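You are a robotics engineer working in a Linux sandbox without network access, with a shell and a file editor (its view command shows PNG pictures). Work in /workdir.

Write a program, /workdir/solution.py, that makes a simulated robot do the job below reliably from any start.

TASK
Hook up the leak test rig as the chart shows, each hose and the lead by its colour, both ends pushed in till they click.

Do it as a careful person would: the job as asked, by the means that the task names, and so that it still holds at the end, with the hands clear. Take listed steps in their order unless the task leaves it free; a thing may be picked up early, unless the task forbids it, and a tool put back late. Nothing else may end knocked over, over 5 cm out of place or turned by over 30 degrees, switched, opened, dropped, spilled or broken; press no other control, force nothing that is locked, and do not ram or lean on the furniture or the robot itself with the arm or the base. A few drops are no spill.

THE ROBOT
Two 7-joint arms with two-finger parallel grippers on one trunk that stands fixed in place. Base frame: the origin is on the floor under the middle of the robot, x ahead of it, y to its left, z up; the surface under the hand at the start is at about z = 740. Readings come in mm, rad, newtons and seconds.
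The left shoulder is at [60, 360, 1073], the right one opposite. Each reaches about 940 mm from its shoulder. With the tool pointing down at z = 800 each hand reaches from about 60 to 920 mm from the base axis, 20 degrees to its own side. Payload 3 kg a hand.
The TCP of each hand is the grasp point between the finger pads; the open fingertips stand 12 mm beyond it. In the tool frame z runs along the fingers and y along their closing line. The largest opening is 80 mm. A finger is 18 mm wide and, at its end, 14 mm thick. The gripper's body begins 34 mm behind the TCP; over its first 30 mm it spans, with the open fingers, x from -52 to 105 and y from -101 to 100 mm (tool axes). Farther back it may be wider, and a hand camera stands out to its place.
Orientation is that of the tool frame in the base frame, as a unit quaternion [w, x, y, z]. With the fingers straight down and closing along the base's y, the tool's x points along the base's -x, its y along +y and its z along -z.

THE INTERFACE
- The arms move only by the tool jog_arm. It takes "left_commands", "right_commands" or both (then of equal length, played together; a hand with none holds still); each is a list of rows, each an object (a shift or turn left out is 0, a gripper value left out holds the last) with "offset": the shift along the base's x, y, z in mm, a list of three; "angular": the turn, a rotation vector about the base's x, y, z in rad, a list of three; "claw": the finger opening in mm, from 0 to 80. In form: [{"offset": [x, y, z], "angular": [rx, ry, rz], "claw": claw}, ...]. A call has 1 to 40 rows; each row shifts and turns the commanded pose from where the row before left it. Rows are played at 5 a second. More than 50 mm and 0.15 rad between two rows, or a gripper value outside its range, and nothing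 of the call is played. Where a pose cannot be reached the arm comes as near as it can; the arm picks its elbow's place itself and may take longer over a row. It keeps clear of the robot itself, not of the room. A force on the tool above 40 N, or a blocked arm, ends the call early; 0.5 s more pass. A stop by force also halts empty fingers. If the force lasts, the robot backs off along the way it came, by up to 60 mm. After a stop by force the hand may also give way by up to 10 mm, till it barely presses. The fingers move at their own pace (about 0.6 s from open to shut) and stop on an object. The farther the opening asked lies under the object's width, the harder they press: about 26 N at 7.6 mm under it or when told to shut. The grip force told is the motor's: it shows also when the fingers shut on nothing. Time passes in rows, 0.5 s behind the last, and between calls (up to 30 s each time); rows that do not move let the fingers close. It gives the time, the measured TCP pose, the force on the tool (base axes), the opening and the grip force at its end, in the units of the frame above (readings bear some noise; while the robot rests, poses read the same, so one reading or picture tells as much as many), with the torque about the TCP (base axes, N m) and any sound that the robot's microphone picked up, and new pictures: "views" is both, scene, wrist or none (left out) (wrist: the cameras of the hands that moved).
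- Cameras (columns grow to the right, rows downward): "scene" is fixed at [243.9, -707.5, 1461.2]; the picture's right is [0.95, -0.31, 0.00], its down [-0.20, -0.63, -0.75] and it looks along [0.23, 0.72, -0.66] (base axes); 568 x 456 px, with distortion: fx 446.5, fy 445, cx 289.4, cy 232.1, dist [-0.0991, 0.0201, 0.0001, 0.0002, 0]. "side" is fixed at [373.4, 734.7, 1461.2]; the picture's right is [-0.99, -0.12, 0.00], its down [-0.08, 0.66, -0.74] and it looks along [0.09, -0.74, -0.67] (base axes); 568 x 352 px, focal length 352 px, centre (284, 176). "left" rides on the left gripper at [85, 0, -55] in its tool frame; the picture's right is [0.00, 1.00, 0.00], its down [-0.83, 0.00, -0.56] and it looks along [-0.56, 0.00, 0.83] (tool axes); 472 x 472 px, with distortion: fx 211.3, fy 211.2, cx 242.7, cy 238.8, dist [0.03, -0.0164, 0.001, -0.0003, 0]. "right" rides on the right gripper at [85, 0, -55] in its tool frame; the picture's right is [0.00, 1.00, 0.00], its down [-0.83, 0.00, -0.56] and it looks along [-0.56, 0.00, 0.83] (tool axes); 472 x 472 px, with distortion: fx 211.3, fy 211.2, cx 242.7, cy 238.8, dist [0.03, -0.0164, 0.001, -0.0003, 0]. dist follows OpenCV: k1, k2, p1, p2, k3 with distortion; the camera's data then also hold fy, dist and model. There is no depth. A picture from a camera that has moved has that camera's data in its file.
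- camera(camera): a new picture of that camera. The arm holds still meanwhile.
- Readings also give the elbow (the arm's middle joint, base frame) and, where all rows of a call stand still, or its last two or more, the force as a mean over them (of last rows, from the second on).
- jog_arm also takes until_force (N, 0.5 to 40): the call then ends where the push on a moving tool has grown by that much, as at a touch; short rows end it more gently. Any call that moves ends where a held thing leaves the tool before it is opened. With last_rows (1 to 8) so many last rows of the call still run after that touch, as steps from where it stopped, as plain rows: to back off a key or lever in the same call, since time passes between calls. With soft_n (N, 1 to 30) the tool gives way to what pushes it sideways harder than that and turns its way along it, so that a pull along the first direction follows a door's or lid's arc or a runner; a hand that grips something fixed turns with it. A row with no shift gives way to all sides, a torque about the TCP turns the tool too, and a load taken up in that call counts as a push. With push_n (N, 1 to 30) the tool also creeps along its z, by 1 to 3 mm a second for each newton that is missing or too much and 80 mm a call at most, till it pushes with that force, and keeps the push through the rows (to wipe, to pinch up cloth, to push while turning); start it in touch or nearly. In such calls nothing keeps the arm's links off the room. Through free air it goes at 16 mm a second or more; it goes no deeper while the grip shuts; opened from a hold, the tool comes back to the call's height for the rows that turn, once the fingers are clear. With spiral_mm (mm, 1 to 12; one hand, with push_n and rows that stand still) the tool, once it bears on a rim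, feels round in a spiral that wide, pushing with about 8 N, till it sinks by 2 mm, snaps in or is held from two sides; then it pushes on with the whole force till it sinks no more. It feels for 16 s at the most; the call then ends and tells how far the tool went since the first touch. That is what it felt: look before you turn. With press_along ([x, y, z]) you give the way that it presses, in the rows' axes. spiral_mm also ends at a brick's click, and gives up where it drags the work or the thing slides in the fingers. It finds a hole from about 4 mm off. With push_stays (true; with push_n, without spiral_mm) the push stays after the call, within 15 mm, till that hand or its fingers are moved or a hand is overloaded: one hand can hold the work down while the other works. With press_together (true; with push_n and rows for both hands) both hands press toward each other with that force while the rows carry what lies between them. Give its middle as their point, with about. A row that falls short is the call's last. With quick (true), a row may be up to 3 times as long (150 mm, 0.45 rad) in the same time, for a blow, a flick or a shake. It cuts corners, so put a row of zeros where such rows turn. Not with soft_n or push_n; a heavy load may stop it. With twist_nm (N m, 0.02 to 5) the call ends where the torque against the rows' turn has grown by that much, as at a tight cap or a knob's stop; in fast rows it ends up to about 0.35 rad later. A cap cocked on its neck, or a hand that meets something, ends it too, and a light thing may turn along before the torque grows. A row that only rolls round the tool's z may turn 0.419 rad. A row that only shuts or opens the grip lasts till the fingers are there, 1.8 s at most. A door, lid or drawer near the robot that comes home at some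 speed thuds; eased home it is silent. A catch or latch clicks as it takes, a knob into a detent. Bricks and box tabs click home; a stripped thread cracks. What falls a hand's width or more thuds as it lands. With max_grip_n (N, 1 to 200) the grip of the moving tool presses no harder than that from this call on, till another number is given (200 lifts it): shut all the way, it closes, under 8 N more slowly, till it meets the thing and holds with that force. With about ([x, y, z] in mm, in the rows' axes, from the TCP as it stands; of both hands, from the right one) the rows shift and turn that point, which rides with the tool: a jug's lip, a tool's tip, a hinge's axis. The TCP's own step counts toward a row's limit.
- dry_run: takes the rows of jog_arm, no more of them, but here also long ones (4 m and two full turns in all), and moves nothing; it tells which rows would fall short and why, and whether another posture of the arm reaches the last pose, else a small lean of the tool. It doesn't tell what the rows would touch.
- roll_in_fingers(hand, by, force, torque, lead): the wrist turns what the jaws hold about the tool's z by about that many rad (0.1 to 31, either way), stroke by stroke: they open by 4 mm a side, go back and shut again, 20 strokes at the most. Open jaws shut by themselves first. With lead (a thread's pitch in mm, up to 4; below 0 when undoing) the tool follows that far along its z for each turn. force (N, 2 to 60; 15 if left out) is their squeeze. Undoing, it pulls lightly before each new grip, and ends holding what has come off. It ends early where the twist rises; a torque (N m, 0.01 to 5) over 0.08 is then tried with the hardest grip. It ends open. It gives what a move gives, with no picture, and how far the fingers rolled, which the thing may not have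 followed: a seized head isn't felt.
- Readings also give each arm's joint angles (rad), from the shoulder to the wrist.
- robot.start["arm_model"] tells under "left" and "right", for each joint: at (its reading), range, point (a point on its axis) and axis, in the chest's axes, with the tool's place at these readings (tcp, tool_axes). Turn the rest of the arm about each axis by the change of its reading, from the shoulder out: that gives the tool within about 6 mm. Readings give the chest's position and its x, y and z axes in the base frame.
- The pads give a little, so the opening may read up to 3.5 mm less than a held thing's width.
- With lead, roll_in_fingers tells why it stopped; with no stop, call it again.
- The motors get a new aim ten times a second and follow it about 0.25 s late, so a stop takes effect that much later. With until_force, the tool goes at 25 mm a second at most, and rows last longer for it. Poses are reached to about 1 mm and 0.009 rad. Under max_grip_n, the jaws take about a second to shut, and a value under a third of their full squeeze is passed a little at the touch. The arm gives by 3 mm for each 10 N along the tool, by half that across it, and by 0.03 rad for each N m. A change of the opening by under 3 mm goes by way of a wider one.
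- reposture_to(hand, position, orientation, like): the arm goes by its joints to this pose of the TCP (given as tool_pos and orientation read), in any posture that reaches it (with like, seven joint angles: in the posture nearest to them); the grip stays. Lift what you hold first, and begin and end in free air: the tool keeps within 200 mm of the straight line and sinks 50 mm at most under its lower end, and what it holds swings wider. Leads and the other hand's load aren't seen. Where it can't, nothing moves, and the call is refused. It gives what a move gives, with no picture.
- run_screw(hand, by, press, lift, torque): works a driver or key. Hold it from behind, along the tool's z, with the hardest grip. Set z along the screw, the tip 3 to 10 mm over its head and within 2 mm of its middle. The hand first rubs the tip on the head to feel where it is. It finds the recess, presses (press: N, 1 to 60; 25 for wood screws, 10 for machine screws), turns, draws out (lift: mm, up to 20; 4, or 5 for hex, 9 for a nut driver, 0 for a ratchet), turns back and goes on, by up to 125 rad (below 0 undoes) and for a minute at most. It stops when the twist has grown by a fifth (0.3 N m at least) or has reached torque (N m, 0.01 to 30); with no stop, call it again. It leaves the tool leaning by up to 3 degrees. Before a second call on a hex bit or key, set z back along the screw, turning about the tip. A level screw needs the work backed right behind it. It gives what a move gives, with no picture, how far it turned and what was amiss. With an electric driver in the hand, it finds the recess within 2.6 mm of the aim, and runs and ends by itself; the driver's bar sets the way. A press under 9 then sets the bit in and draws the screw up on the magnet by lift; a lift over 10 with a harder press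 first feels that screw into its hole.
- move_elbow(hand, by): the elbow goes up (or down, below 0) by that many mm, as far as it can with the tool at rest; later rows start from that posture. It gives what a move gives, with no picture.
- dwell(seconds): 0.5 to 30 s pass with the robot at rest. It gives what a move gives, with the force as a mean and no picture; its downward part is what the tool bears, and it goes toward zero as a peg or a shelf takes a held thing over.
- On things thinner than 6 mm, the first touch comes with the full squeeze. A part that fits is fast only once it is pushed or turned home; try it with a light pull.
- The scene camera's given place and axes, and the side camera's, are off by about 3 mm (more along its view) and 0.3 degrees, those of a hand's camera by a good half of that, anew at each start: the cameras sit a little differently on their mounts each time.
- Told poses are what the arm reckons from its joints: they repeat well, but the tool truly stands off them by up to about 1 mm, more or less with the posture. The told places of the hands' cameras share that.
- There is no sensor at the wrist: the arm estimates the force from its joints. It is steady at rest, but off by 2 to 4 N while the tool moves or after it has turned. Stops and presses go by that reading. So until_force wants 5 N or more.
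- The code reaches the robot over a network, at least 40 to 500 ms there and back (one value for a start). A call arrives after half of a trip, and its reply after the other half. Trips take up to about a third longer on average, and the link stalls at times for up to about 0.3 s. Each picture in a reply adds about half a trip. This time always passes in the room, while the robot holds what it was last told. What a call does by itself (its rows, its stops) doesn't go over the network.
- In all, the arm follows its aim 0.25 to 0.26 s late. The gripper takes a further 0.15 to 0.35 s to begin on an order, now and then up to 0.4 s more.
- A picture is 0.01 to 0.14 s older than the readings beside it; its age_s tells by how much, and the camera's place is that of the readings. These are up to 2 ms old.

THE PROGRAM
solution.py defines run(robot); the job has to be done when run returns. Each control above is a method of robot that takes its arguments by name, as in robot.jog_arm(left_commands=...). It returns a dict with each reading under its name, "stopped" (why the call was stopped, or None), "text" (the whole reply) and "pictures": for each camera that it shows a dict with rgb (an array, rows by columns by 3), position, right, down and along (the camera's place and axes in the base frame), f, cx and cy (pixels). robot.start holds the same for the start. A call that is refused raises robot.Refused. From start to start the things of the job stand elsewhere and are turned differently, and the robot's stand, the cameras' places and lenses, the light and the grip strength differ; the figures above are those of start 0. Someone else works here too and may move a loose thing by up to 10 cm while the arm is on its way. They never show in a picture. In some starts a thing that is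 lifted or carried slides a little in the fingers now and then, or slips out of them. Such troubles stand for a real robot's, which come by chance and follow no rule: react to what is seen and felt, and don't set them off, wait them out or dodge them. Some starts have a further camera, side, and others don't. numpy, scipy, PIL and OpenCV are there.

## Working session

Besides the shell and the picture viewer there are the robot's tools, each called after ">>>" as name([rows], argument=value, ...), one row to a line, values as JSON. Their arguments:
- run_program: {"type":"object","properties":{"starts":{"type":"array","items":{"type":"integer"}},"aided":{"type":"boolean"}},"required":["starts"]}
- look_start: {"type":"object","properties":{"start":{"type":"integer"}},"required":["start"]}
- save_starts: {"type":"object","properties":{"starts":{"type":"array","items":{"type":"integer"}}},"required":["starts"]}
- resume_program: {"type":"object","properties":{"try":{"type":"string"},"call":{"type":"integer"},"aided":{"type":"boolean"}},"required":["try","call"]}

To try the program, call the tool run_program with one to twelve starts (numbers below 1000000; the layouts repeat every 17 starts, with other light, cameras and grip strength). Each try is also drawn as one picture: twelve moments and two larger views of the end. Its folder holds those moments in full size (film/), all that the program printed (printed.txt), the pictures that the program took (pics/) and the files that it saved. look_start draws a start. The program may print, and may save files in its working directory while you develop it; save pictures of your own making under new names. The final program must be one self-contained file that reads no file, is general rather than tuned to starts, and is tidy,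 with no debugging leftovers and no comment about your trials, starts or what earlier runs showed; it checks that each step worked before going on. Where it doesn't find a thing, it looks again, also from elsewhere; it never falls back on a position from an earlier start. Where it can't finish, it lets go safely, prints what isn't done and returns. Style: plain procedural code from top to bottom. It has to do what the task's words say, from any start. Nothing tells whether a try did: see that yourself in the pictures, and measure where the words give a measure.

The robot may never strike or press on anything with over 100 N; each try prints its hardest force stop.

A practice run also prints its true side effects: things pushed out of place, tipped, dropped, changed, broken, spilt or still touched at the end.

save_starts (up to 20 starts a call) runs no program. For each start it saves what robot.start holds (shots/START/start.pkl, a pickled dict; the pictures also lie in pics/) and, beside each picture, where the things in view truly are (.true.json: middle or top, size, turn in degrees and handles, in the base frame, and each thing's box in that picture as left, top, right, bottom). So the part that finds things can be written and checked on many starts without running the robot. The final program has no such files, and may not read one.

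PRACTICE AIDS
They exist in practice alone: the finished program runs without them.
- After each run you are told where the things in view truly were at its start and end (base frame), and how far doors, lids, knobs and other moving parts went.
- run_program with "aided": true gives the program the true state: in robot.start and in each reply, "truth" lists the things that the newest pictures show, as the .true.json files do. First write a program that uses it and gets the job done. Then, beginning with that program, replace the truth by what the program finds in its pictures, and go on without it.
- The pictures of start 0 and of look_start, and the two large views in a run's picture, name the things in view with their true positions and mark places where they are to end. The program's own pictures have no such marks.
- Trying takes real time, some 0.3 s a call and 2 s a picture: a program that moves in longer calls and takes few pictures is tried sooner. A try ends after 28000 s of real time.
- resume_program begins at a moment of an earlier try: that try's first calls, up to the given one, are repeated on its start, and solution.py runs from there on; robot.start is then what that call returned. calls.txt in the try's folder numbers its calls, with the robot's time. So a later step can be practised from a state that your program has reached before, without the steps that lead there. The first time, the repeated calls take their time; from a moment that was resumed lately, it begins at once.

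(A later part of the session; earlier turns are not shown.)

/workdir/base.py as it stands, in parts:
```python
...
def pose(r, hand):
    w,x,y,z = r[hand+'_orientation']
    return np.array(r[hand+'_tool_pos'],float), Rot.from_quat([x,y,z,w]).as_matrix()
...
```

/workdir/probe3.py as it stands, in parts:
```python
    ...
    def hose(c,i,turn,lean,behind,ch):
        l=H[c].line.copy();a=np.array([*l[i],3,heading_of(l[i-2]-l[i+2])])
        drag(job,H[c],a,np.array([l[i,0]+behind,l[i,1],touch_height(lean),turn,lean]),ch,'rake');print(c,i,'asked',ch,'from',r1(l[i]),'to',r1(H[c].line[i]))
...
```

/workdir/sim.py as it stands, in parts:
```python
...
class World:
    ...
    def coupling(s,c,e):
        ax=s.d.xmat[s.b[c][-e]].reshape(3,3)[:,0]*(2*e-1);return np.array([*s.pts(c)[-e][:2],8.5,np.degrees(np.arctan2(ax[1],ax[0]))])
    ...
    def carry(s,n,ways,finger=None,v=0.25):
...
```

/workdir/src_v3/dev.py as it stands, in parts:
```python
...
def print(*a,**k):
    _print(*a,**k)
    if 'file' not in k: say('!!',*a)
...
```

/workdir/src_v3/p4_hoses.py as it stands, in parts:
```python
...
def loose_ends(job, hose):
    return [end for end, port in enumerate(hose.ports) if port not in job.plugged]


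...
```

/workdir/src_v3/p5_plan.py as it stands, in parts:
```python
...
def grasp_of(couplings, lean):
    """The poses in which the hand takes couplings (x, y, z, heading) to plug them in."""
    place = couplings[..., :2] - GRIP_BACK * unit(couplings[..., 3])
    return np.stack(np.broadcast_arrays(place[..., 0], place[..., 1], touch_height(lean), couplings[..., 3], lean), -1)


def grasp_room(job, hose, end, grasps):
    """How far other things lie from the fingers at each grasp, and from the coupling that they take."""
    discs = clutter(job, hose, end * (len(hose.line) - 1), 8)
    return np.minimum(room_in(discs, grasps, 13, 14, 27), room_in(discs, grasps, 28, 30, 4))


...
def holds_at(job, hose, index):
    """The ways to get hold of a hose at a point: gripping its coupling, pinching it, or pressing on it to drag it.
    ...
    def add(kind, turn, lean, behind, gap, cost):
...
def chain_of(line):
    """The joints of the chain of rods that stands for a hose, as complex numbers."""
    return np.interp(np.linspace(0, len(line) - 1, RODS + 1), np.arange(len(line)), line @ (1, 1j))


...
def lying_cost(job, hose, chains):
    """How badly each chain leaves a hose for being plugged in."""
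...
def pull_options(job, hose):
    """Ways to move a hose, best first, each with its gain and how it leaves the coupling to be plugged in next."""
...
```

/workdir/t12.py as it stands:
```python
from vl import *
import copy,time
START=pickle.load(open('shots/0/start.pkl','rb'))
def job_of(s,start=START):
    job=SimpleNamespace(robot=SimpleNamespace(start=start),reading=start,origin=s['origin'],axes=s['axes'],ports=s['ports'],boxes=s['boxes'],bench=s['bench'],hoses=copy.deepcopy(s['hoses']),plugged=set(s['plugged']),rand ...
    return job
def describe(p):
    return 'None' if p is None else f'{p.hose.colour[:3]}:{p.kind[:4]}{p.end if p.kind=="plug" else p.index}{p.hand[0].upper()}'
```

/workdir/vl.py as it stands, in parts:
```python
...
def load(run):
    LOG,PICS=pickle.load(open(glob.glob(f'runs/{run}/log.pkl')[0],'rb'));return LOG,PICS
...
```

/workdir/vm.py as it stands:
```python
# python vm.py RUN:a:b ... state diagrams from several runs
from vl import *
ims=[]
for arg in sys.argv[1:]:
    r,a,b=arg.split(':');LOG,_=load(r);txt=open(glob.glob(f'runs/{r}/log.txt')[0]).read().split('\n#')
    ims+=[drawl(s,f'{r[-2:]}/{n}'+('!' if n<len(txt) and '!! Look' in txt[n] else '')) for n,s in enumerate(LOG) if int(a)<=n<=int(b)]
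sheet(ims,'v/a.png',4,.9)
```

```bash
cd /workdir && cp solution.py sol_018.py && awk '$2>1640 && $2<1690' runs/018_start74/calls.txt; cat tr.py; sed -n 1,40p probe3.py
```

```text
730 1641.1 s jog_arm
731 1641.4 s camera
732 1642.5 s jog_arm
733 1646.2 s jog_arm
734 1648.4 s jog_arm
735 1652.0 s jog_arm
736 1656.2 s reposture_to
737 1657.8 s jog_arm
738 1658.0 s camera
739 1661.0 s reposture_to
740 1661.3 s camera
741 1661.8 s camera
742 1665.1 s reposture_to
743 1665.4 s camera
744 1667.4 s reposture_to
745 1667.7 s camera
746 1670.2 s reposture_to
747 1670.5 s camera
748 1673.8 s reposture_to
749 1674.1 s camera
750 1676.9 s reposture_to
751 1677.2 s camera
752 1679.5 s reposture_to
753 1679.8 s camera
754 1683.1 s reposture_to
755 1684.6 s reposture_to
import json,glob
def truth(s):
    T={}
    for f in glob.glob(f'shots/{s}/pics/*.true.json'):
        for t in json.load(open(f))['things']:
            T[(t['name'],tuple(t['centre']))]=t
    return list(T.values())
if __name__=='__main__':
  for s in range(17):
    T=truth(s)
    o=f'{s}: '
    for c in ['yellow','red','blue','green','black']:
        o+=c[:3]+' '+' '.join('(%d,%d,%d|%d)'%(*t['centre'],t['tilt']) for t in sorted(T,key=lambda t:-t['centre'][1]) if t['name'] in(c+' coupling',c+' plug'))+' '
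    o+=str([(t['name'],t['centre'],t['yaw']) for t in T if 'chart' in t['name']])
    o+=str({t['name'] for t in T if t['name'].split()[0] not in['yellow','red','blue','green','black','hook-up']} or '')
    print(o)

def look(job,hand,tag):
    survey(job,hand)
    LOG.append(dict(state(job),plan=None));pickle.dump((LOG,PICS),open('log.pkl','wb'))
def go(job,hose,anchor,pose,goal,kind,gap):
    path=[pose,goal]
    arm=choose_arm(job,path)
    for t in (180,90,-90) if pose[4]==0 else ():
        if arm is None:
            d=np.array([0,0,0,wrap(pose[3]+t)-pose[3],0]);arm=choose_arm(job,[pose+d,goal+d])
            if arm: pose,goal=pose+d,goal+d
    if arm is None: raise Trouble('no arm')
    plan=SimpleNamespace(kind=kind,hose=hose,anchor=anchor,pose=pose,carry=[goal],gap=gap,**vars(arm))
    top,*above,close,_=plan.down
    other=HANDS[plan.hand=='left'];take_posture(job,other,look_pose(other,640))
    take_posture(job,plan.hand,top,plan.angles);travel(job,plan.hand,*above,close)
    pose=aim_closely(job,plan);set_fingers(job,plan.hand,gap)
    travel(job,plan.hand,at_height(pose,close[2]),at_height(pose,pose[2]+30),step=20)
    return plan,pose
def drag(job,hose,anchor,pose,change,kind,n=7):
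    plan,pose=go(job,hose,anchor,pose,pose+(*change,0,0,0),kind,0)
    h=plan.hand
    move(job,h,at_height(pose,touch_height(pose[4])-6),step=4,until_force=6)
    p=where(job,h);print('touch',r1(p[2]-touch_height(p[4])),r1(job.reading[h+'_force']))
    k=int(np.hypot(*change)/6)
    s=jog(job,h,[{'offset':(job.axes@(np.array([*change,0])/k)).tolist()}]*k,push_n=n,press_along=[0,0,-1])
    q=where(job,h);print('went',r1(q-p),r1(job.reading[h+'_force']),s)
    take_picture(job,h)
    travel(job,h,*plan.up);look(job,h,'')
    return h
def probe(job):
    find_rig(job);go_to_look(job,'right');read_chart(job);look(job,'left','')
    H=job.hoses
    def coup(c,e,turn,dist):
        a=H[c].ends[e].copy();pose=np.array([*a[:2],12,wrap(a[3]+90),0])
        if abs(pose[3])<90: pose[3]=wrap(pose[3]+180)
        ch=dist*unit(a[3]+turn);drag(job,H[c],a,pose,ch,'coupling');print(c,e,'asked',r1(ch),'got',r1(H[c].ends[e]-a))
    def hose(c,i,turn,lean,behind,ch):
        l=H[c].line.copy();a=np.array([*l[i],3,heading_of(l[i-2]-l[i+2])])
        drag(job,H[c],a,np.array([l[i,0]+behind,l[i,1],touch_height(lean),turn,lean]),ch,'rake');print(c,i,'asked',ch,'from',r1(l[i]),'to',r1(H[c].line[i]))
```

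```bash
cd /workdir && cat > solution.py <<'E'
import numpy as np
def show(robot,tag):
    r=robot.camera(camera='left')
    print(tag,r['left_tool_pos'],r['left_force'],r['left_wrist_torque'],r['left_finger_gap'],[{k:v for k,v in t.items() if k not in('box','size','name')} for t in r['truth'] if 'yellow coupling' in t['name']])
def run(robot):
    s=robot.start
    if s['t']<200:
        print(s['left_joint angles'],s['left_tool_pos'],s['left_orientation']);return
    print(s.get('heard'))
    show(robot,'after')
    r=robot.jog_arm(left_commands=[{'offset':[0,0,0]}]*5,push_n=14,press_along=[1,0,0]);print(r.get('heard'),r['stopped'])
    show(robot,'pushed')
    robot.jog_arm(left_commands=[{'claw':28}])
    show(robot,'open')
    robot.jog_arm(left_commands=[{'offset':[-4,0,12]}]*4)
    show(robot,'up')
E
```

```text
(no output)
```

>>> resume_program(try="018_start64", call=36, aided=true)

```text
start 64: the program ran to its end; ended at 82 s after 0 calls; force stops 1, the hardest at 40 N; side effects: none; picture: runs/019_start64/film.png
truly, at the start (base frame, mm): yellow hose middle [317.0, 60.0, 744.0]; yellow coupling middle [314.0, 305.0, 747.0], turned -66.0 degrees; yellow coupling middle [321.0, -185.0, 747.0], turned -134.0 degrees; red hose middle [378.0, -63.0, 744.0]; red coupling middle [374.0, 183.0, 747.0], turned -70.0 degrees; red coupling middle [381.0, -307.0, 747.0], turned -108.0 degrees; blue hose middle [471.0, 232.0, 745.0]; blue coupling middle [420.0, 471.0, 747.0], turned -171.0 degrees; blue coupling middle [514.0, -7.0, 747.0], turned -55.0 degrees; green hose middle [450.0, -96.0, 744.0]; green coupling middle [438.0, 149.0, 747.0], turned -79.0 degrees; green coupling middle [464.0, -340.0, 747.0], turned -76.0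 degrees; black lead middle [485.0, 177.0, 743.0]; black plug middle [490.0, 408.0, 747.0], turned -19.0 degrees; black plug middle [466.0, -60.0, 747.0], turned -33.0 degrees; bungs bin middle [913.0, -430.0, 1103.0], turned -90.0 degrees
truly, at the end (base frame, mm): yellow hose middle [367.0, 347.0, 744.0]; yellow coupling middle [342.0, 586.0, 747.0], turned -15.0 degrees; yellow coupling middle [340.0, 104.0, 747.0], turned -127.0 degrees; red hose middle [378.0, -63.0, 744.0]; red coupling middle [374.0, 183.0, 747.0], turned -70.0 degrees; red coupling middle [381.0, -307.0, 747.0], turned -108.0 degrees; blue hose middle [471.0, 232.0, 745.0]; blue coupling middle [420.0, 471.0, 747.0], turned -171.0 degrees; blue coupling middle [514.0, -7.0, 747.0], turned -55.0 degrees; green hose middle [450.0, -96.0, 744.0]; green coupling middle [438.0, 149.0, 747.0], turned -79.0 degrees; green coupling middle [464.0, -340.0, 747.0], turned -76.0 degrees; black lead middle [485.0, 177.0, 743.0]; black plug middle [490.0, 408.0, 747.0], turned -19.0 degrees; black plug middle [466.0, -60.0, 747.0], turned -33.0 degrees; hook-up chart middle [797.0, 133.0, 920.0], turned -91.0 degrees
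[0.794, 0.293, -0.913, 2.293, -1.908, 0.038, 0.452] [611.1, 371.1, 922.3] [0.148, 0.612, 0.707, 0.321]
```

>>> resume_program(try="018_start74", call=733, aided=true)

```text
start 74: the program crashed; ended at 1647 s after 1 calls; force stops 2, the hardest at 40 N; side effects: lk yellow a is still touched; picture: runs/020_start74/film.png
truly, at the start (base frame, mm): yellow hose middle [278.0, 104.0, 744.0]; yellow coupling middle [294.0, 348.0, 747.0], turned -71.0 degrees; yellow coupling middle [261.0, -141.0, 747.0], turned -138.0 degrees; red hose middle [330.0, -29.0, 744.0]; red coupling middle [308.0, 215.0, 747.0], turned -65.0 degrees; red coupling middle [351.0, -273.0, 747.0], turned -103.0 degrees; blue hose middle [418.0, 165.0, 744.0]; blue coupling middle [381.0, 407.0, 747.0], turned -133.0 degrees; blue coupling middle [456.0, -77.0, 747.0], turned -34.0 degrees; green hose middle [416.0, -33.0, 744.0]; green coupling middle [384.0, 210.0, 747.0], turned -71.0 degrees; green coupling middle [448.0, -276.0, 747.0], turned -66.0 degrees; black lead middle [464.0, 40.0, 743.0]; black plug middle [442.0, 281.0, 747.0], turned -101.0 degrees; black plug middle [486.0, -202.0, 747.0], turned -80.0 degrees; seals bin middle [863.0, 490.0, 1103.0], turned -90.0 degrees
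truly, at the end (base frame, mm): yellow hose middle [386.0, 216.0, 773.0]; yellow coupling middle [497.0, 350.0, 789.0], turned 90.0 degrees; yellow coupling middle [499.0, 78.0, 790.0], turned 92.0 degrees; red hose middle [349.0, -121.0, 755.0]; red coupling middle [499.0, 30.0, 790.0], turned 87.0 degrees; red coupling middle [303.0, -352.0, 747.0], turned -5.0 degrees; blue hose middle [385.0, 216.0, 766.0]; blue coupling middle [499.0, 235.0, 790.0], turned -178.0 degrees; blue coupling middle [499.0, 126.0, 790.0], turned 16.0 degrees; green hose middle [378.0, -120.0, 766.0]; green coupling middle [499.0, -18.0, 790.0], turned 113.0 degrees; green coupling middle [499.0, -225.0, 790.0], turned 57.0 degrees; black lead middle [403.0, -192.0, 755.0]; black plug middle [496.0, -66.0, 790.0], turned 107.0 degrees; black plug middle [525.0, -351.0, 747.0], turned 53.0 degrees; hook-up chart middle [783.0, 129.0, 920.0], turned -89.0 degrees
snap
Traceback (most recent call last):
  File "solution.py", line 10, in run
    show(robot,'after')
    ~~~~^^^^^^^^^^^^^^^
  File "solution.py", line 4, in show
    print(tag,r['left_tool_pos'],r['left_force'],r['left_wrist_torque'],r['left_finger_gap'],[{k:v for k,v in t.items() if k not in('box','size','name')} for t in r['truth'] if 'yellow coupling' in t['name']])
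              ~^^^^^^^^^^^^^^^^^
KeyError: 'left_tool_pos'
```

```bash
cd /workdir && cat > solution.py <<'E'
import numpy as np
def show(robot,tag):
    T=robot.camera(camera='left')['truth'];r=robot.dwell(seconds=0.5)
    print(tag,r['left_tool_pos'],r['left_force'],r['left_wrist_torque'],r['left_finger_gap'],[{k:v for k,v in t.items() if k not in('box','size','name')} for t in T if 'yellow coupling' in t['name'] and t['centre'][1]>300])
def run(robot):
    s=robot.start
    show(robot,'after')
    r=robot.jog_arm(left_commands=[{'offset':[0,0,0]}]*5,push_n=14,press_along=[1,0,0]);print(r.get('heard'),r['stopped'])
    show(robot,'pushed')
    robot.jog_arm(left_commands=[{'claw':28}])
    show(robot,'open')
    robot.jog_arm(left_commands=[{'offset':[-4,0,12]}]*4)
    show(robot,'up')
E
```

```text
(no output)
```

>>> resume_program(try="018_start74", call=733, aided=true)

```text
start 74: the program ran to its end; ended at 1658 s after 11 calls; force stops 0; side effects: none; picture: runs/021_start74/film.png
truly, at the start (base frame, mm): yellow hose middle [278.0, 104.0, 744.0]; yellow coupling middle [294.0, 348.0, 747.0], turned -71.0 degrees; yellow coupling middle [261.0, -141.0, 747.0], turned -138.0 degrees; red hose middle [330.0, -29.0, 744.0]; red coupling middle [308.0, 215.0, 747.0], turned -65.0 degrees; red coupling middle [351.0, -273.0, 747.0], turned -103.0 degrees; blue hose middle [418.0, 165.0, 744.0]; blue coupling middle [381.0, 407.0, 747.0], turned -133.0 degrees; blue coupling middle [456.0, -77.0, 747.0], turned -34.0 degrees; green hose middle [416.0, -33.0, 744.0]; green coupling middle [384.0, 210.0, 747.0], turned -71.0 degrees; green coupling middle [448.0, -276.0, 747.0], turned -66.0 degrees; black lead middle [464.0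, 40.0, 743.0]; black plug middle [442.0, 281.0, 747.0], turned -101.0 degrees; black plug middle [486.0, -202.0, 747.0], turned -80.0 degrees; seals bin middle [863.0, 490.0, 1103.0], turned -90.0 degrees
truly, at the end (base frame, mm): yellow hose middle [387.0, 216.0, 773.0]; yellow coupling middle [499.0, 350.0, 789.0], turned 90.0 degrees; yellow coupling middle [499.0, 78.0, 790.0], turned 91.0 degrees; red hose middle [349.0, -121.0, 755.0]; red coupling middle [499.0, 30.0, 790.0], turned 87.0 degrees; red coupling middle [303.0, -352.0, 747.0], turned -5.0 degrees; blue hose middle [386.0, 216.0, 766.0]; blue coupling middle [499.0, 235.0, 790.0], turned -178.0 degrees; blue coupling middle [499.0, 126.0, 790.0], turned 16.0 degrees; green hose middle [378.0, -120.0, 766.0]; green coupling middle [499.0, -18.0, 790.0], turned 113.0 degrees; green coupling middle [499.0, -225.0, 790.0], turned 57.0 degrees; black lead middle [403.0, -192.0, 755.0]; black plug middle [496.0, -66.0, 790.0], turned 107.0 degrees; black plug middle [525.0, -351.0, 747.0], turned 53.0 degrees; hook-up chart middle [783.0, 129.0, 920.0], turned -89.0 degrees
after [488.1, 350.0, 797.4] [6.6, 1.7, -6.1] [0.01, 0.07, 0.02] 14.3 [{'centre': [497.0, 350.0, 789.0], 'yaw': 90.0, 'tilt': 93, 'foot_top_z': [780.0, 798.0]}]
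None None
pushed [489.5, 350.2, 797.5] [-14.1, 4.9, -2.2] [-0.03, 0.17, 0.23] 14.3 [{'centre': [499.0, 350.0, 789.0], 'yaw': 90.0, 'tilt': 92, 'foot_top_z': [781.0, 798.0]}]
open [489.5, 350.2, 797.6] [0.1, 1.4, 0.2] [-0.15, -0.02, 0.06] 28.1 [{'centre': [499.0, 350.0, 789.0], 'yaw': 90.0, 'tilt': 91, 'foot_top_z': [781.0, 798.0]}]
up [478.6, 349.7, 846.4] [0.9, 0.3, 0.3] [0.22, 0.2, 0.13] 28.1 [{'centre': [499.0, 350.0, 789.0], 'yaw': 90.0, 'tilt': 91, 'foot_top_z': [781.0, 798.0]}]
```

```bash
cd /workdir
cat > t32.py <<'E'
from t12 import *
run,steps=sys.argv[1],map(int,sys.argv[2:])
LOG,PICS=pickle.load(open(f'runs/{run}/log.pkl','rb'))
for n in steps:
    job=job_of(LOG[n]);job.options={}
    print('step',n,describe(LOG[n]['plan']))
    for h in job.hoses.values():
        if h.line is None or not loose_ends(job,h): continue
        e=loose_ends(job,h)[0]
        print(' ',h.colour,[None if c is None else c.round().tolist() for c in h.ends],'room',h.ends[e] is not None and grasp_room(job,h,e,grasp_of(h.ends[e],35)).round(1),'present',lying_cost(job,h,chain_of(h.line)[None]).round())
        print('    end holds',[(k.kind,k.pose[3:].round().tolist(),round(k.cost)) for k in holds_at(job,h,e*(len(h.line)-1))][:6])
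        seen=set()
        for o in pull_options(job,h):
            if o.hold.index not in seen and len(seen)<5:
                seen.add(o.hold.index);print('    ',o.hold.kind,o.hold.index,'cost',round(o.hold.cost),'gain',round(o.gain),'snag',round(o.snag),o.change.round(),o.coupling.round())
E
OMP_NUM_THREADS=1 python t32.py 018_start76 13 14 17 19 21; python vm.py 018_start76:11:22
```

```text
step 13 red:plug0L
  yellow [None, [-213.0, 429.0, 8.0, 86.0]] room -18.8 present [172.]
    end holds []
     pinch 23 cost 20 gain 0 snag 0 [27. -8. 32.] [-220.  427.    8.   89.]
     pinch 19 cost 20 gain -9 snag 23 [-27. -83.  18.] [-212.  360.    8.   84.]
     press 29 cost 66 gain 9 snag 0 [ -1. -51.   0.] [-211.  381.    8.   89.]
  red [[-207.0, -22.0, 9.0, 83.0], [-226.0, -500.0, 9.0, -75.0]] room 50.2 present [20.]
    end holds [('grip', [83.0, 0.0], 0), ('grip', [83.0, 35.0], 4), ('grip', [-97.0, 0.0], 0), ('grip', [-97.0, 35.0], 4), ('grip', [103.0, 0.0], 10), ('grip', [103.0, 35.0], 14)]
     grip 0 cost 0 gain 4 snag 0 [-18.  21.  -2.] [-225.   -0.    8.   84.]
     pinch 11 cost 20 gain 0 snag 0 [-6. 25. -7.] [-197.    0.    8.   74.]
     pinch 35 cost 20 gain -1 snag 0 [24. 17. 16.] [-204.   -5.    8.   79.]
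     pinch 23 cost 20 gain -4 snag 0 [28. -9. 10.] [-209.  -27.    8.   87.]
     pinch 29 cost 20 gain -5 snag 0 [ 30.  18. -14.] [-206.   -0.    8.   86.]
  blue [None, [-229.0, 415.0, 8.0, 103.0]] room -14.9 present [200.]
    end holds []
     pinch 19 cost 20 gain 6 snag 44 [ -4. -30.  -6.] [-228.  392.    8.   91.]
     pinch 23 cost 20 gain 3 snag 46 [ -4. -37.   3.] [-229.  385.    8.   89.]
     press 29 cost 60 gain 8 snag 43 [ -9. -29.   0.] [-230.  392.    8.   89.]
  green [None, [-117.0, -445.0, 8.0, -74.0]] room 11.7 present [62.]
    end holds [('grip', [-74.0, 0.0], 0), ('grip', [-74.0, 35.0], 4), ('grip', [106.0, 0.0], 0), ('grip', [106.0, 35.0], 4), ('grip', [-54.0, 0.0], 10), ('grip', [-54.0, 35.0], 16)]
     grip 47 cost 0 gain 13 snag 0 [15. 50. 47.] [-104. -400.    8.  -41.]
     pinch 41 cost 32 gain 8 snag 0 [14. 31. -3.] [-103. -415.    8.  -69.]
     pinch 17 cost 26 gain -18 snag 0 [-3. 29. 34.] [-123. -425.    8.  -83.]
     press 39 cost 62 gain 6 snag 0 [19. 30.  0.] [-104. -419.    8.  -72.]
  black [None, [-162.0, -501.0, 8.0, -90.0]] room 23.5 present [66.]
    end holds [('grip', [-90.0, 0.0], 0), ('grip', [-90.0, 35.0], 4), ('grip', [90.0, 0.0], 0), ('grip', [90.0, 35.0], 4), ('grip', [-70.0, 0.0], 10), ('grip', [-70.0, 35.0], 14)]
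     pinch 41 cost 20 gain 9 snag 0 [-32.  41.  18.] [-178. -458.    8.  -73.]
     grip 47 cost 25 gain 8 snag 0 [-6. 32. 11.] [-168. -470.    8.  -80.]
     pinch 39 cost 45 gain 10 snag 0 [-18.  21.   7.] [-170. -480.    8.  -81.]
     press 33 cost 94 gain 10 snag 0 [-32.  19.   0.] [-166. -480.    8.  -77.]
step 14 yel:pinc19L
  yellow [None, [-214.0, 428.0, 9.0, 86.0]] room -18.8 present [174.]
    end holds []
     pinch 23 cost 20 gain 1 snag 0 [27. -8. 32.] [-221.  426.    8.   89.]
     pinch 19 cost 20 gain -7 snag 23 [-28. -83.  18.] [-213.  360.    8.   85.]
     press 29 cost 66 gain 12 snag 0 [  0. -51.   0.] [-212.  381.    8.   90.]
  red [None, [-237.0, -376.0, 9.0, -94.0]] room 40.3 present [44.]
    end holds [('grip', [-94.0, 0.0], 0), ('grip', [-94.0, 35.0], 4), ('grip', [86.0, 0.0], 0), ('grip', [86.0, 35.0], 4), ('grip', [-74.0, 0.0], 10), ('grip', [-74.0, 35.0], 14)]
     pinch 35 cost 20 gain 6 snag 0 [ 25. -11.  26.] [-228. -386.    8. -103.]
     pinch 41 cost 20 gain -5 snag 0 [ 44.   1. -22.] [-219. -374.    8. -106.]
     pinch 19 cost 20 gain -7 snag 0 [ 10.  28. -18.] [-235. -352.    8.  -93.]
     grip 48 cost 25 gain -2 snag 0 [34. 26. 47.] [-207. -357.    8.  -63.]
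     pinch 23 cost 20 gain -10 snag 0 [-16.  34.  21.] [-235. -349.    8.  -93.]
  blue [None, [-230.0, 414.0, 9.0, 103.0]] room -14.8 present [200.]
    end holds []
     pinch 23 cost 20 gain 13 snag 38 [  1. -27.   5.] [-229.  393.    8.   91.]
     pinch 19 cost 20 gain -7 snag 54 [ 11. -34.  23.] [-229.  378.    8.   89.]
     press 29 cost 60 gain -3 snag 51 [-15. -42.   0.] [-235.  379.    8.   87.]
  green [None, [-117.0, -445.0, 8.0, -74.0]] room 12.3 present [60.]
    end holds [('grip', [-74.0, 0.0], 0), ('grip', [-74.0, 35.0], 4), ('grip', [106.0, 0.0], 0), ('grip', [106.0, 35.0], 4), ('grip', [-54.0, 0.0], 10), ('grip', [-54.0, 35.0], 16)]
     grip 48 cost 0 gain 5 snag 0 [19. 29. 43.] [-100. -420.    8.  -47.]
     pinch 43 cost 23 gain -4 snag 0 [30. 40. 60.] [ -53. -378.    8.  -21.]
     pinch 17 cost 23 gain -14 snag 0 [19. 21. 14.] [-121. -435.    8.  -81.]
     press 39 cost 67 gain 8 snag 0 [20. 18.  0.] [-105. -431.    8.  -75.]
  black [None, [-162.0, -501.0, 8.0, -89.0]] room 23.5 present [69.]
    end holds [('grip', [-89.0, 0.0], 0), ('grip', [-89.0, 35.0], 4), ('grip', [91.0, 0.0], 0), ('grip', [91.0, 35.0], 4), ('grip', [-69.0, 0.0], 10), ('grip', [-69.0, 35.0], 14)]
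     grip 47 cost 25 gain 4 snag 0 [-23.  32.  -9.] [-184. -470.    8.  -98.]
     pinch 41 cost 20 gain -4 snag 0 [-19.  21. -30.] [-199. -480.    8. -106.]
     pinch 39 cost 45 gain 5 snag 0 [-25.  22. -13.] [-181. -480.    8.  -83.]
     press 33 cost 92 gain 9 snag 0 [-23.  19.   0.] [-165. -482.    8.  -81.]
step 17 bla:plug1R
  yellow [None, [-214.0, 428.0, 9.0, 86.0]] room -18.7 present [176.]
    end holds []
     pinch 25 cost 98 gain 4 snag 0 [ 20. -19.  -2.] [-220.  414.    8.   92.]
     pinch 19 cost 95 gain -6 snag 23 [-28. -83.  18.] [-213.  361.    8.   85.]
     press 29 cost 115 gain 12 snag 0 [  0. -51.   0.] [-212.  381.    8.   90.]
  red [None, [-237.0, -376.0, 8.0, -94.0]] room 40.4 present [43.]
    end holds [('grip', [-94.0, 0.0], 0), ('grip', [-94.0, 35.0], 4), ('grip', [86.0, 0.0], 0), ('grip', [86.0, 35.0], 4), ('grip', [-74.0, 0.0], 10), ('grip', [-74.0, 35.0], 14)]
     pinch 35 cost 20 gain 6 snag 0 [ 24. -11.  26.] [-228. -386.    8. -103.]
     pinch 41 cost 20 gain -5 snag 0 [ 44.   1. -22.] [-219. -374.    8. -106.]
     grip 48 cost 25 gain -1 snag 0 [34. 26. 47.] [-207. -357.    8.  -63.]
     pinch 19 cost 20 gain -7 snag 0 [ 10.  28. -18.] [-235. -352.    8.  -93.]
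     pinch 23 cost 20 gain -10 snag 0 [-17.  34.  21.] [-235. -349.    8.  -93.]
  blue [None, [-230.0, 414.0, 9.0, 103.0]] room -14.8 present [200.]
    end holds []
     pinch 23 cost 20 gain 12 snag 38 [  1. -27.   5.] [-229.  394.    8.   91.]
     pinch 19 cost 20 gain -7 snag 55 [ 11. -34.  23.] [-229.  378.    8.   89.]
     press 29 cost 59 gain -3 snag 52 [-15. -42.   0.] [-234.  378.    8.   87.]
  green [None, [-117.0, -445.0, 9.0, -74.0]] room 12.1 present [61.]
    end holds [('grip', [-74.0, 0.0], 0), ('grip', [-74.0, 35.0], 4), ('grip', [106.0, 0.0], 0), ('grip', [106.0, 35.0], 4), ('grip', [-54.0, 0.0], 10), ('grip', [-54.0, 35.0], 16)]
     grip 47 cost 0 gain 6 snag 0 [19. 29. 43.] [-100. -420.    8.  -47.]
     pinch 17 cost 26 gain -13 snag 0 [20. 21. 14.] [-121. -435.    8.  -81.]
     pinch 41 cost 31 gain -10 snag 0 [13. 62. 43.] [ -72. -360.    8.  -32.]
     press 39 cost 63 gain 9 snag 0 [19. 18.  0.] [-106. -430.    8.  -75.]
  black [None, [-162.0, -501.0, 8.0, -90.0]] room 23.5 present [67.]
    end holds [('grip', [-90.0, 0.0], 0), ('grip', [-90.0, 35.0], 4), ('grip', [90.0, 0.0], 0), ('grip', [90.0, 35.0], 4), ('grip', [-70.0, 0.0], 10), ('grip', [-70.0, 35.0], 14)]
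     grip 47 cost 25 gain 5 snag 0 [-23.  32.  -9.] [-184. -470.    8.  -97.]
     pinch 41 cost 20 gain -8 snag 0 [-19.  21. -30.] [-200. -479.    8. -107.]
     pinch 39 cost 45 gain 4 snag 0 [-25.  22. -13.] [-181. -480.    8.  -83.]
     press 33 cost 94 gain 8 snag 0 [-23.  19.   0.] [-165. -481.    8.  -81.]
step 19 red:plug1R
  yellow [None, [-214.0, 428.0, 8.0, 87.0]] room -18.7 present [174.]
    end holds []
     pinch 25 cost 99 gain 1 snag 0 [ 21. -19.  -2.] [-219.  414.    8.   93.]
     pinch 19 cost 95 gain -8 snag 23 [-27. -83.  18.] [-213.  360.    8.   84.]
     press 29 cost 116 gain 12 snag 0 [  0. -51.   0.] [-212.  380.    8.   90.]
  red [None, [-238.0, -360.0, 9.0, -91.0]] room 51.6 present [63.]
    end holds [('grip', [-91.0, 0.0], 0), ('grip', [-91.0, 35.0], 4), ('grip', [89.0, 0.0], 0), ('grip', [89.0, 35.0], 4), ('grip', [-71.0, 0.0], 10), ('grip', [-71.0, 35.0], 14)]
     pinch 41 cost 20 gain 7 snag 0 [26. -2. -7.] [-221. -363.    8.  -93.]
     grip 48 cost 25 gain 10 snag 0 [45. -2.  0.] [-193. -363.    8.  -81.]
     pinch 35 cost 20 gain -29 snag 30 [ 23. -16.  14.] [-236. -375.    8. -102.]
     pinch 33 cost 20 gain -31 snag 0 [25.  6. 17.] [-229. -355.    8. -102.]
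     press 17 cost 72 gain -14 snag 0 [ 7. 44.  0.] [-235. -329.    8.  -96.]
  blue [None, [-230.0, 414.0, 9.0, 103.0]] room -14.8 present [200.]
    end holds []
     pinch 23 cost 20 gain 4 snag 0 [ 34. -19. -66.] [-221.  393.    8.  115.]
     pinch 19 cost 20 gain 3 snag 49 [ -6. -36.  16.] [-230.  378.    8.   87.]
     press 29 cost 59 gain 11 snag 39 [ -0. -31.   0.] [-228.  390.    8.   92.]
step 21 yel:pres29L
  yellow [None, [-245.0, 320.0, 8.0, 64.0]] room -16.4 present [282.]
    end holds []
     press 29 cost 118 gain 88 snag 0 [149. -70.   0.] [-203.  252.    8.  113.]
     press 17 cost 162 gain 15 snag 61 [ 18. -63.   0.] [-250.  294.    8.   87.]
  blue [None, [-253.0, 347.0, 8.0, 78.0]] room -12.5 present [293.]
    end holds []
     press 17 cost 68 gain 72 snag 0 [53. 27.  0.] [-269.  381.    8.   82.]
```

View /workdir/v/a.png

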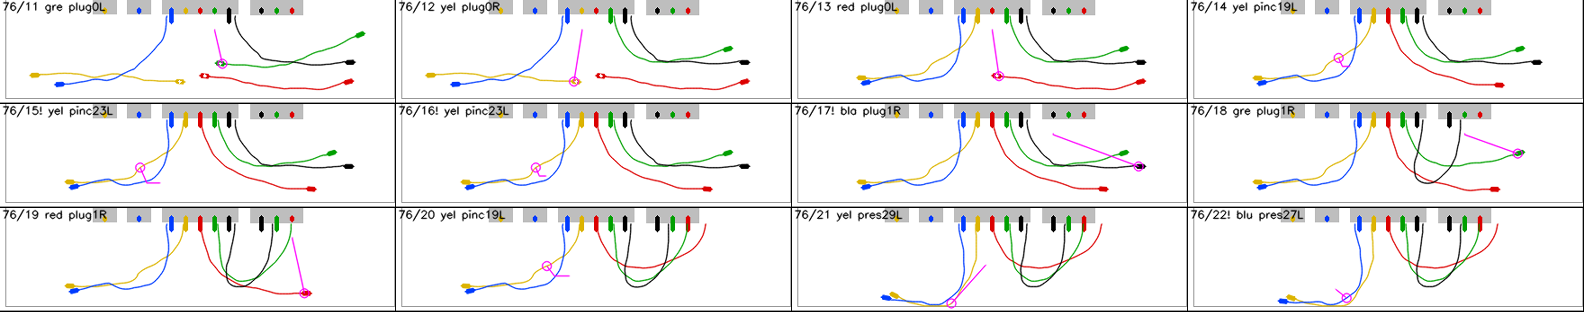

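```bash
cd /workdir && cat > t33.py <<'E'
from t12 import *
import re
for f in sorted(glob.glob(f'runs/{sys.argv[1]}_*/log.pkl')):
    LOG,_=pickle.load(open(f,'rb'));txt=open(f[:-3]+'txt').read().split('\n#')[1:]
    for n,(a,b) in enumerate(zip(LOG,LOG[1:])):
        p=a['plan']
        if p is None or p.kind=='plug' or n>=len(txt): continue
        h0,h1=a['hoses'][p.hose.colour],b['hoses'][p.hose.colour]
        pl=h0.ports[0] in a['plugged']
        if not(p.kind=='press' or pl and p.kind=='pinch' or '!!' in txt[n]): continue
        if f[14:16]=='76' and n>24: continue
        got=None if h1.line is None else (h1.line[round(p.index*(len(h1.line)-1)/(len(h0.line)-1))]-h0.line[p.index]).round().astype(int).tolist()
        t=re.findall(r'touch (\S+)',txt[n]);F=re.findall(r"until_force': 20.*?F (\[.*?\])",txt[n]);fit=re.findall(r'fit(?:hose)? \w+ (?:10 )?(\[.*?\] \S+)',txt[n])
        print(f[14:16],n,describe(p),'P' if pl else '-',p.pose[[0,3,4]].round().astype(int).tolist(),'ask',(p.carry[-1]-p.pose)[:2].round().astype(int).tolist(),'got',got,'t',t[:1],F,re.findall(r'!! Looking again: (.{0,32})',txt[n]),fit[0].split()[-1] if fit else '')
E
python t33.py 018
```

```text
63 4 gre:pres17L - [-51, -180, -20] ask [-88, -105] got [-88, -105] t ['3.3'] ['[0.0, 4.1, 2.9]'] [] 0.9
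63 7 bla:pres41L - [-27, -180, -29] ask [-77, -168] got [-48, -35] t ['2.7'] ['[-0.2, -0.6, 1.4]'] ['the left hand did not get where '] 0.9
64 0 yel:grip48L - [-246, 91, 0] ask [28, 276] got [0, 0] t ['0.6'] [] ['the left arm did not take its po'] 1.22
65 4 bla:pres11L - [-49, -180, -20] ask [-87, -81] got [-87, -72] t ['1.5'] ['[-1.0, 2.4, 6.5]'] [] 0.9
65 5 bla:pres49R - [-20, 0, 35] ask [-95, -165] got [0, -2] t ['11.0'] ['[-0.4, -0.8, -2.3]'] [] 0.6
65 6 bla:pres49R - [-21, 0, 35] ask [-109, -168] got [2, -4] t ['10.4'] ['[1.2, -1.5, 1.7]'] [] 0.56
65 7 bla:pres49R - [-20, 0, 35] ask [-102, -166] got [-2, 0] t [] [] ['the black hose is not where it w'] 0.4
65 8 bla:pres49R - [-21, 0, 35] ask [-95, -153] got [0, 0] t [] [] ['the black hose is not where it w'] 0.49
65 18 bla:pres35L P [-69, 0, 43] ask [-172, -65] got [-168, -61] t ['3.3'] ['[2.1, 1.8, 5.3]'] [] 0.77
66 4 bla:pres49R - [-77, 176, 0] ask [-64, -87] got [-12, -4] t ['15.3'] ['[-1.1, 2.1, 1.3]'] [] 1.28
66 5 bla:pres35R - [-70, 166, 0] ask [-65, -64] got [-65, -63] t ['4.3'] ['[-1.0, 4.5, 5.2]'] [] 0.75
66 9 bla:pres0L - [-80, 147, 0] ask [-12, -47] got [-3, -5] t ['14.9'] ['[0.7, -1.7, 3.4]'] ['the left hand did not get where '] 1.06
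66 10 bla:pres41R - [-179, 178, 0] ask [-18, -61] got [-18, -62] t ['4.1'] ['[0.6, 3.1, 6.4]'] [] 0.88
67 3 bla:pres23L - [-51, -180, -20] ask [-96, -162] got [-91, -139] t ['3.5'] ['[0.1, 1.9, 6.2]'] [] 0.89
67 6 gre:pres13R - [-51, -180, -20] ask [-88, -168] got [-92, -171] t ['4.2'] ['[2.5, 5.2, 6.1]'] [] 0.85
68 6 bla:pres15L - [-37, -180, -29] ask [-111, -134] got [-46, -27] t ['1.2'] ['[0.2, -1.1, 9.9]'] ['the left hand did not get where '] 0.86
68 7 bla:pres5L - [-58, -180, -20] ask [-97, -113] got [-102, -88] t ['2.6'] ['[0.4, 5.5, 5.8]'] [] 0.9
68 8 bla:pres35R - [-56, -180, -20] ask [-11, -79] got [-11, -79] t ['3.5'] ['[1.3, 2.6, 6.9]'] [] 0.83
68 18 bla:pres43R P [-27, 0, 35] ask [-65, -85] got [-51, -84] t ['4.4'] ['[2.1, 2.4, 6.4]'] [] 0.55
70 5 red:pres7R - [-81, 159, 0] ask [-45, 104] got [-32, 101] t ['5.4'] ['[0.0, -3.8, 6.3]'] [] 0.83
70 8 bla:pres35R - [-60, -180, -20] ask [-3, -162] got [-2, -161] t ['2.3'] ['[-0.4, 3.6, 5.1]'] [] 0.9
70 27 red:pres0R - [-64, 0, 43] ask [-96, 48] got [-6, 26] t ['12.0'] ['[-0.9, -1.2, -0.3]'] [] 1.24
70 28 red:pres0R - [-70, 0, 43] ask [-97, 24] got [3, 6] t ['15.0'] ['[-1.2, -0.7, 0.2]'] [] 1.19
70 29 red:pres0R - [-68, 0, 43] ask [-108, 47] got [1, -1] t ['14.7'] ['[0.8, -0.9, -1.1]'] [] 1.25
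70 30 red:pres0R - [-66, 0, 43] ask [-114, 51] got [1, 1] t ['14.7'] ['[-1.4, -0.6, -1.2]'] [] 1.24
71 10 bla:pres13L - [-52, -180, -20] ask [-99, -45] got [-100, -39] t ['3.7'] ['[1.3, 3.2, 7.8]'] [] 0.86
71 21 bla:pinc23L P [-179, 65, 0] ask [-26, -101] got [-38, -47] t ['0.6'] [] [] 0.76
71 25 yel:pinc41L P [-226, -81, 0] ask [58, 12] got [64, 8] t ['0.3'] [] [] 0.77
73 3 red:pres0R - [-70, -179, 0] ask [-96, -42] got [-5, 0] t ['16.0'] ['[0.8, -0.7, 0.2]'] [] 1.4
73 4 red:pres0R - [-75, -176, 0] ask [-107, -36] got [-5, -2] t ['16.3'] ['[1.0, 0.2, 0.6]'] [] 1.36
73 5 red:pres0R - [-80, -174, 0] ask [-90, -45] got [-16, -2] t ['16.1'] ['[0.2, -0.9, -1.2]'] [] 1.33
73 7 gre:pres0L - [-42, -180, -29] ask [-137, -62] got [-1, -1] t ['11.9'] ['[-0.1, 1.1, -0.9]'] [] 1.48
73 8 gre:pres0L - [-43, -180, -29] ask [-134, -62] got [0, -1] t ['12.0'] ['[-0.2, 0.4, 0.1]'] [] 1.48
73 9 gre:pres0L - [-43, -180, -29] ask [-131, -65] got [0, 0] t ['11.8'] ['[1.2, -0.4, -1.4]'] [] 1.47
73 10 gre:pres0L - [-43, -180, -29] ask [-135, -60] got [0, 0] t ['11.8'] ['[0.6, 0.4, -0.1]'] [] 1.45
73 11 gre:pres0L - [-43, -180, -29] ask [-132, -64] got [0, 1] t ['11.2'] ['[-0.4, 1.5, 0.7]'] [] 1.45
73 12 gre:pres0L - [-43, -180, -29] ask [-126, -67] got [0, -1] t ['11.6'] ['[-0.6, 1.1, -0.4]'] [] 1.49
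73 13 gre:pres0L - [-43, -180, -29] ask [-133, -62] got [-1, 0] t ['12.2'] ['[-0.2, 1.0, 1.1]'] [] 1.45
73 14 gre:pres0L - [-44, -180, -29] ask [-149, -45] got [0, 0] t ['11.6'] ['[0.2, 2.0, 0.4]'] [] 1.48
73 18 gre:pres13R - [-132, 152, 0] ask [-104, 19] got [-94, 20] t ['5.8'] ['[-0.6, -2.3, 7.5]'] [] 0.8
73 25 bla:pres49R P [-217, 172, 0] ask [71, 15] got [6, 0] t ['15.7'] ['[0.6, -2.2, 0.4]'] ['the right hand did not get where'] 1.38
73 26 bla:pres49R P [-212, -6, 0] ask [-30, -13] got [-13, -5] t ['15.6'] ['[0.8, 1.1, -0.2]'] [] 1.14
73 27 bla:pres49R P [-224, -12, 0] ask [-17, -42] got [-7, -24] t ['15.3'] ['[-3.8, -1.8, 10.2]'] [] 1.04
74 4 bla:pres5L - [-64, -180, -20] ask [-58, -66] got [-53, -44] t ['3.6'] ['[0.6, 2.2, 7.9]'] [] 0.94
74 6 bla:pres35R - [-38, -180, -29] ask [-44, -55] got [-44, -54] t ['1.5'] ['[-0.3, 2.4, 6.7]'] [] 0.89
74 8 bla:pres23R - [-35, -180, -29] ask [-38, -20] got [-34, -14] t ['3.1'] ['[-0.3, 2.8, 2.9]'] [] 0.87
74 9 bla:pres23R - [-68, -180, -20] ask [-8, -26] got [-6, -26] t ['3.8'] ['[-0.9, 2.8, 5.5]'] [] 0.82
74 11 bla:pres17R - [-67, -180, -20] ask [-15, 27] got [-17, 26] t ['4.0'] ['[0.3, -1.3, 7.1]'] [] 0.84
74 17 yel:pinc19R P [-146, -63, 0] ask [-36, -67] got [3, -19] t [] [] ['the yellow hose is not where it '] 0.0
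74 18 yel:pinc29R P [-196, -62, 0] ask [41, 8] got [-1, 0] t ['5.0'] [] ['the fingers do not get down far '] 0.85
74 19 yel:pinc29R P [-196, 118, 0] ask [46, 24] got [0, 1] t ['4.2'] [] ['the fingers do not get down far '] 0.9
74 20 yel:pinc19R P [-144, -65, 0] ask [-33, -56] got [-48, -115] t ['0.3'] [] [] 0.43
74 22 yel:pinc29R P [-273, -63, 0] ask [30, -43] got [29, -46] t ['0.3'] [] [] 0.88
74 27 bla:pres41R P [-50, -117, 0] ask [-75, -52] got [-62, -38] t ['4.1'] ['[-0.1, 2.3, 6.0]'] [] 0.82
76 5 blu:pres0R - [-28, -180, -29] ask [-165, 74] got [-2, 0] t ['11.2'] ['[1.0, 0.4, -0.5]'] [] 1.45
76 6 blu:pres0R - [-30, -180, -29] ask [-164, 75] got [-1, 0] t ['11.4'] ['[-0.5, -2.1, -2.8]'] [] 1.46
76 14 yel:pinc19L P [-147, -65, 0] ask [-28, -37] got [0, 0] t [] [] ['the yellow hose is not where it '] 0.15
76 15 yel:pinc23L P [-166, -49, 0] ask [-51, -66] got [0, 1] t [] [] ['the yellow hose is not where it '] 0.36
76 16 yel:pinc23L P [-166, -50, 0] ask [-28, -34] got [0, 0] t [] [] ['the yellow hose is not where it '] 0.29
76 20 yel:pinc19L P [-147, -64, 0] ask [-33, -75] got [-43, -86] t ['0.3'] [] [] 0.49
76 21 yel:pres29L P [-272, 35, 0] ask [128, -114] got [0, -6] t ['5.2'] ['[-3.0, 2.7, 11.6]'] ['the left hand did not get where '] 0.88
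76 22 blu:pres27L P [-254, 35, 0] ask [29, 36] got [-3, 38] t ['5.3'] ['[-3.0, -2.2, 6.3]'] [] 0.65
76 23 blu:pinc23L P [-228, -16, 0] ask [121, 89] got [0, 0] t [] [] ['the blue hose is not where it wa'] 0.01
76 24 blu:pinc23L P [-228, -15, 0] ask [113, 74] got [0, 0] t [] [] ['the blue hose is not where it wa'] 0.02
78 4 gre:pres9L - [-36, -180, -29] ask [-92, -130] got [-94, -132] t ['4.2'] ['[-0.5, 4.8, 7.6]'] [] 0.92
```

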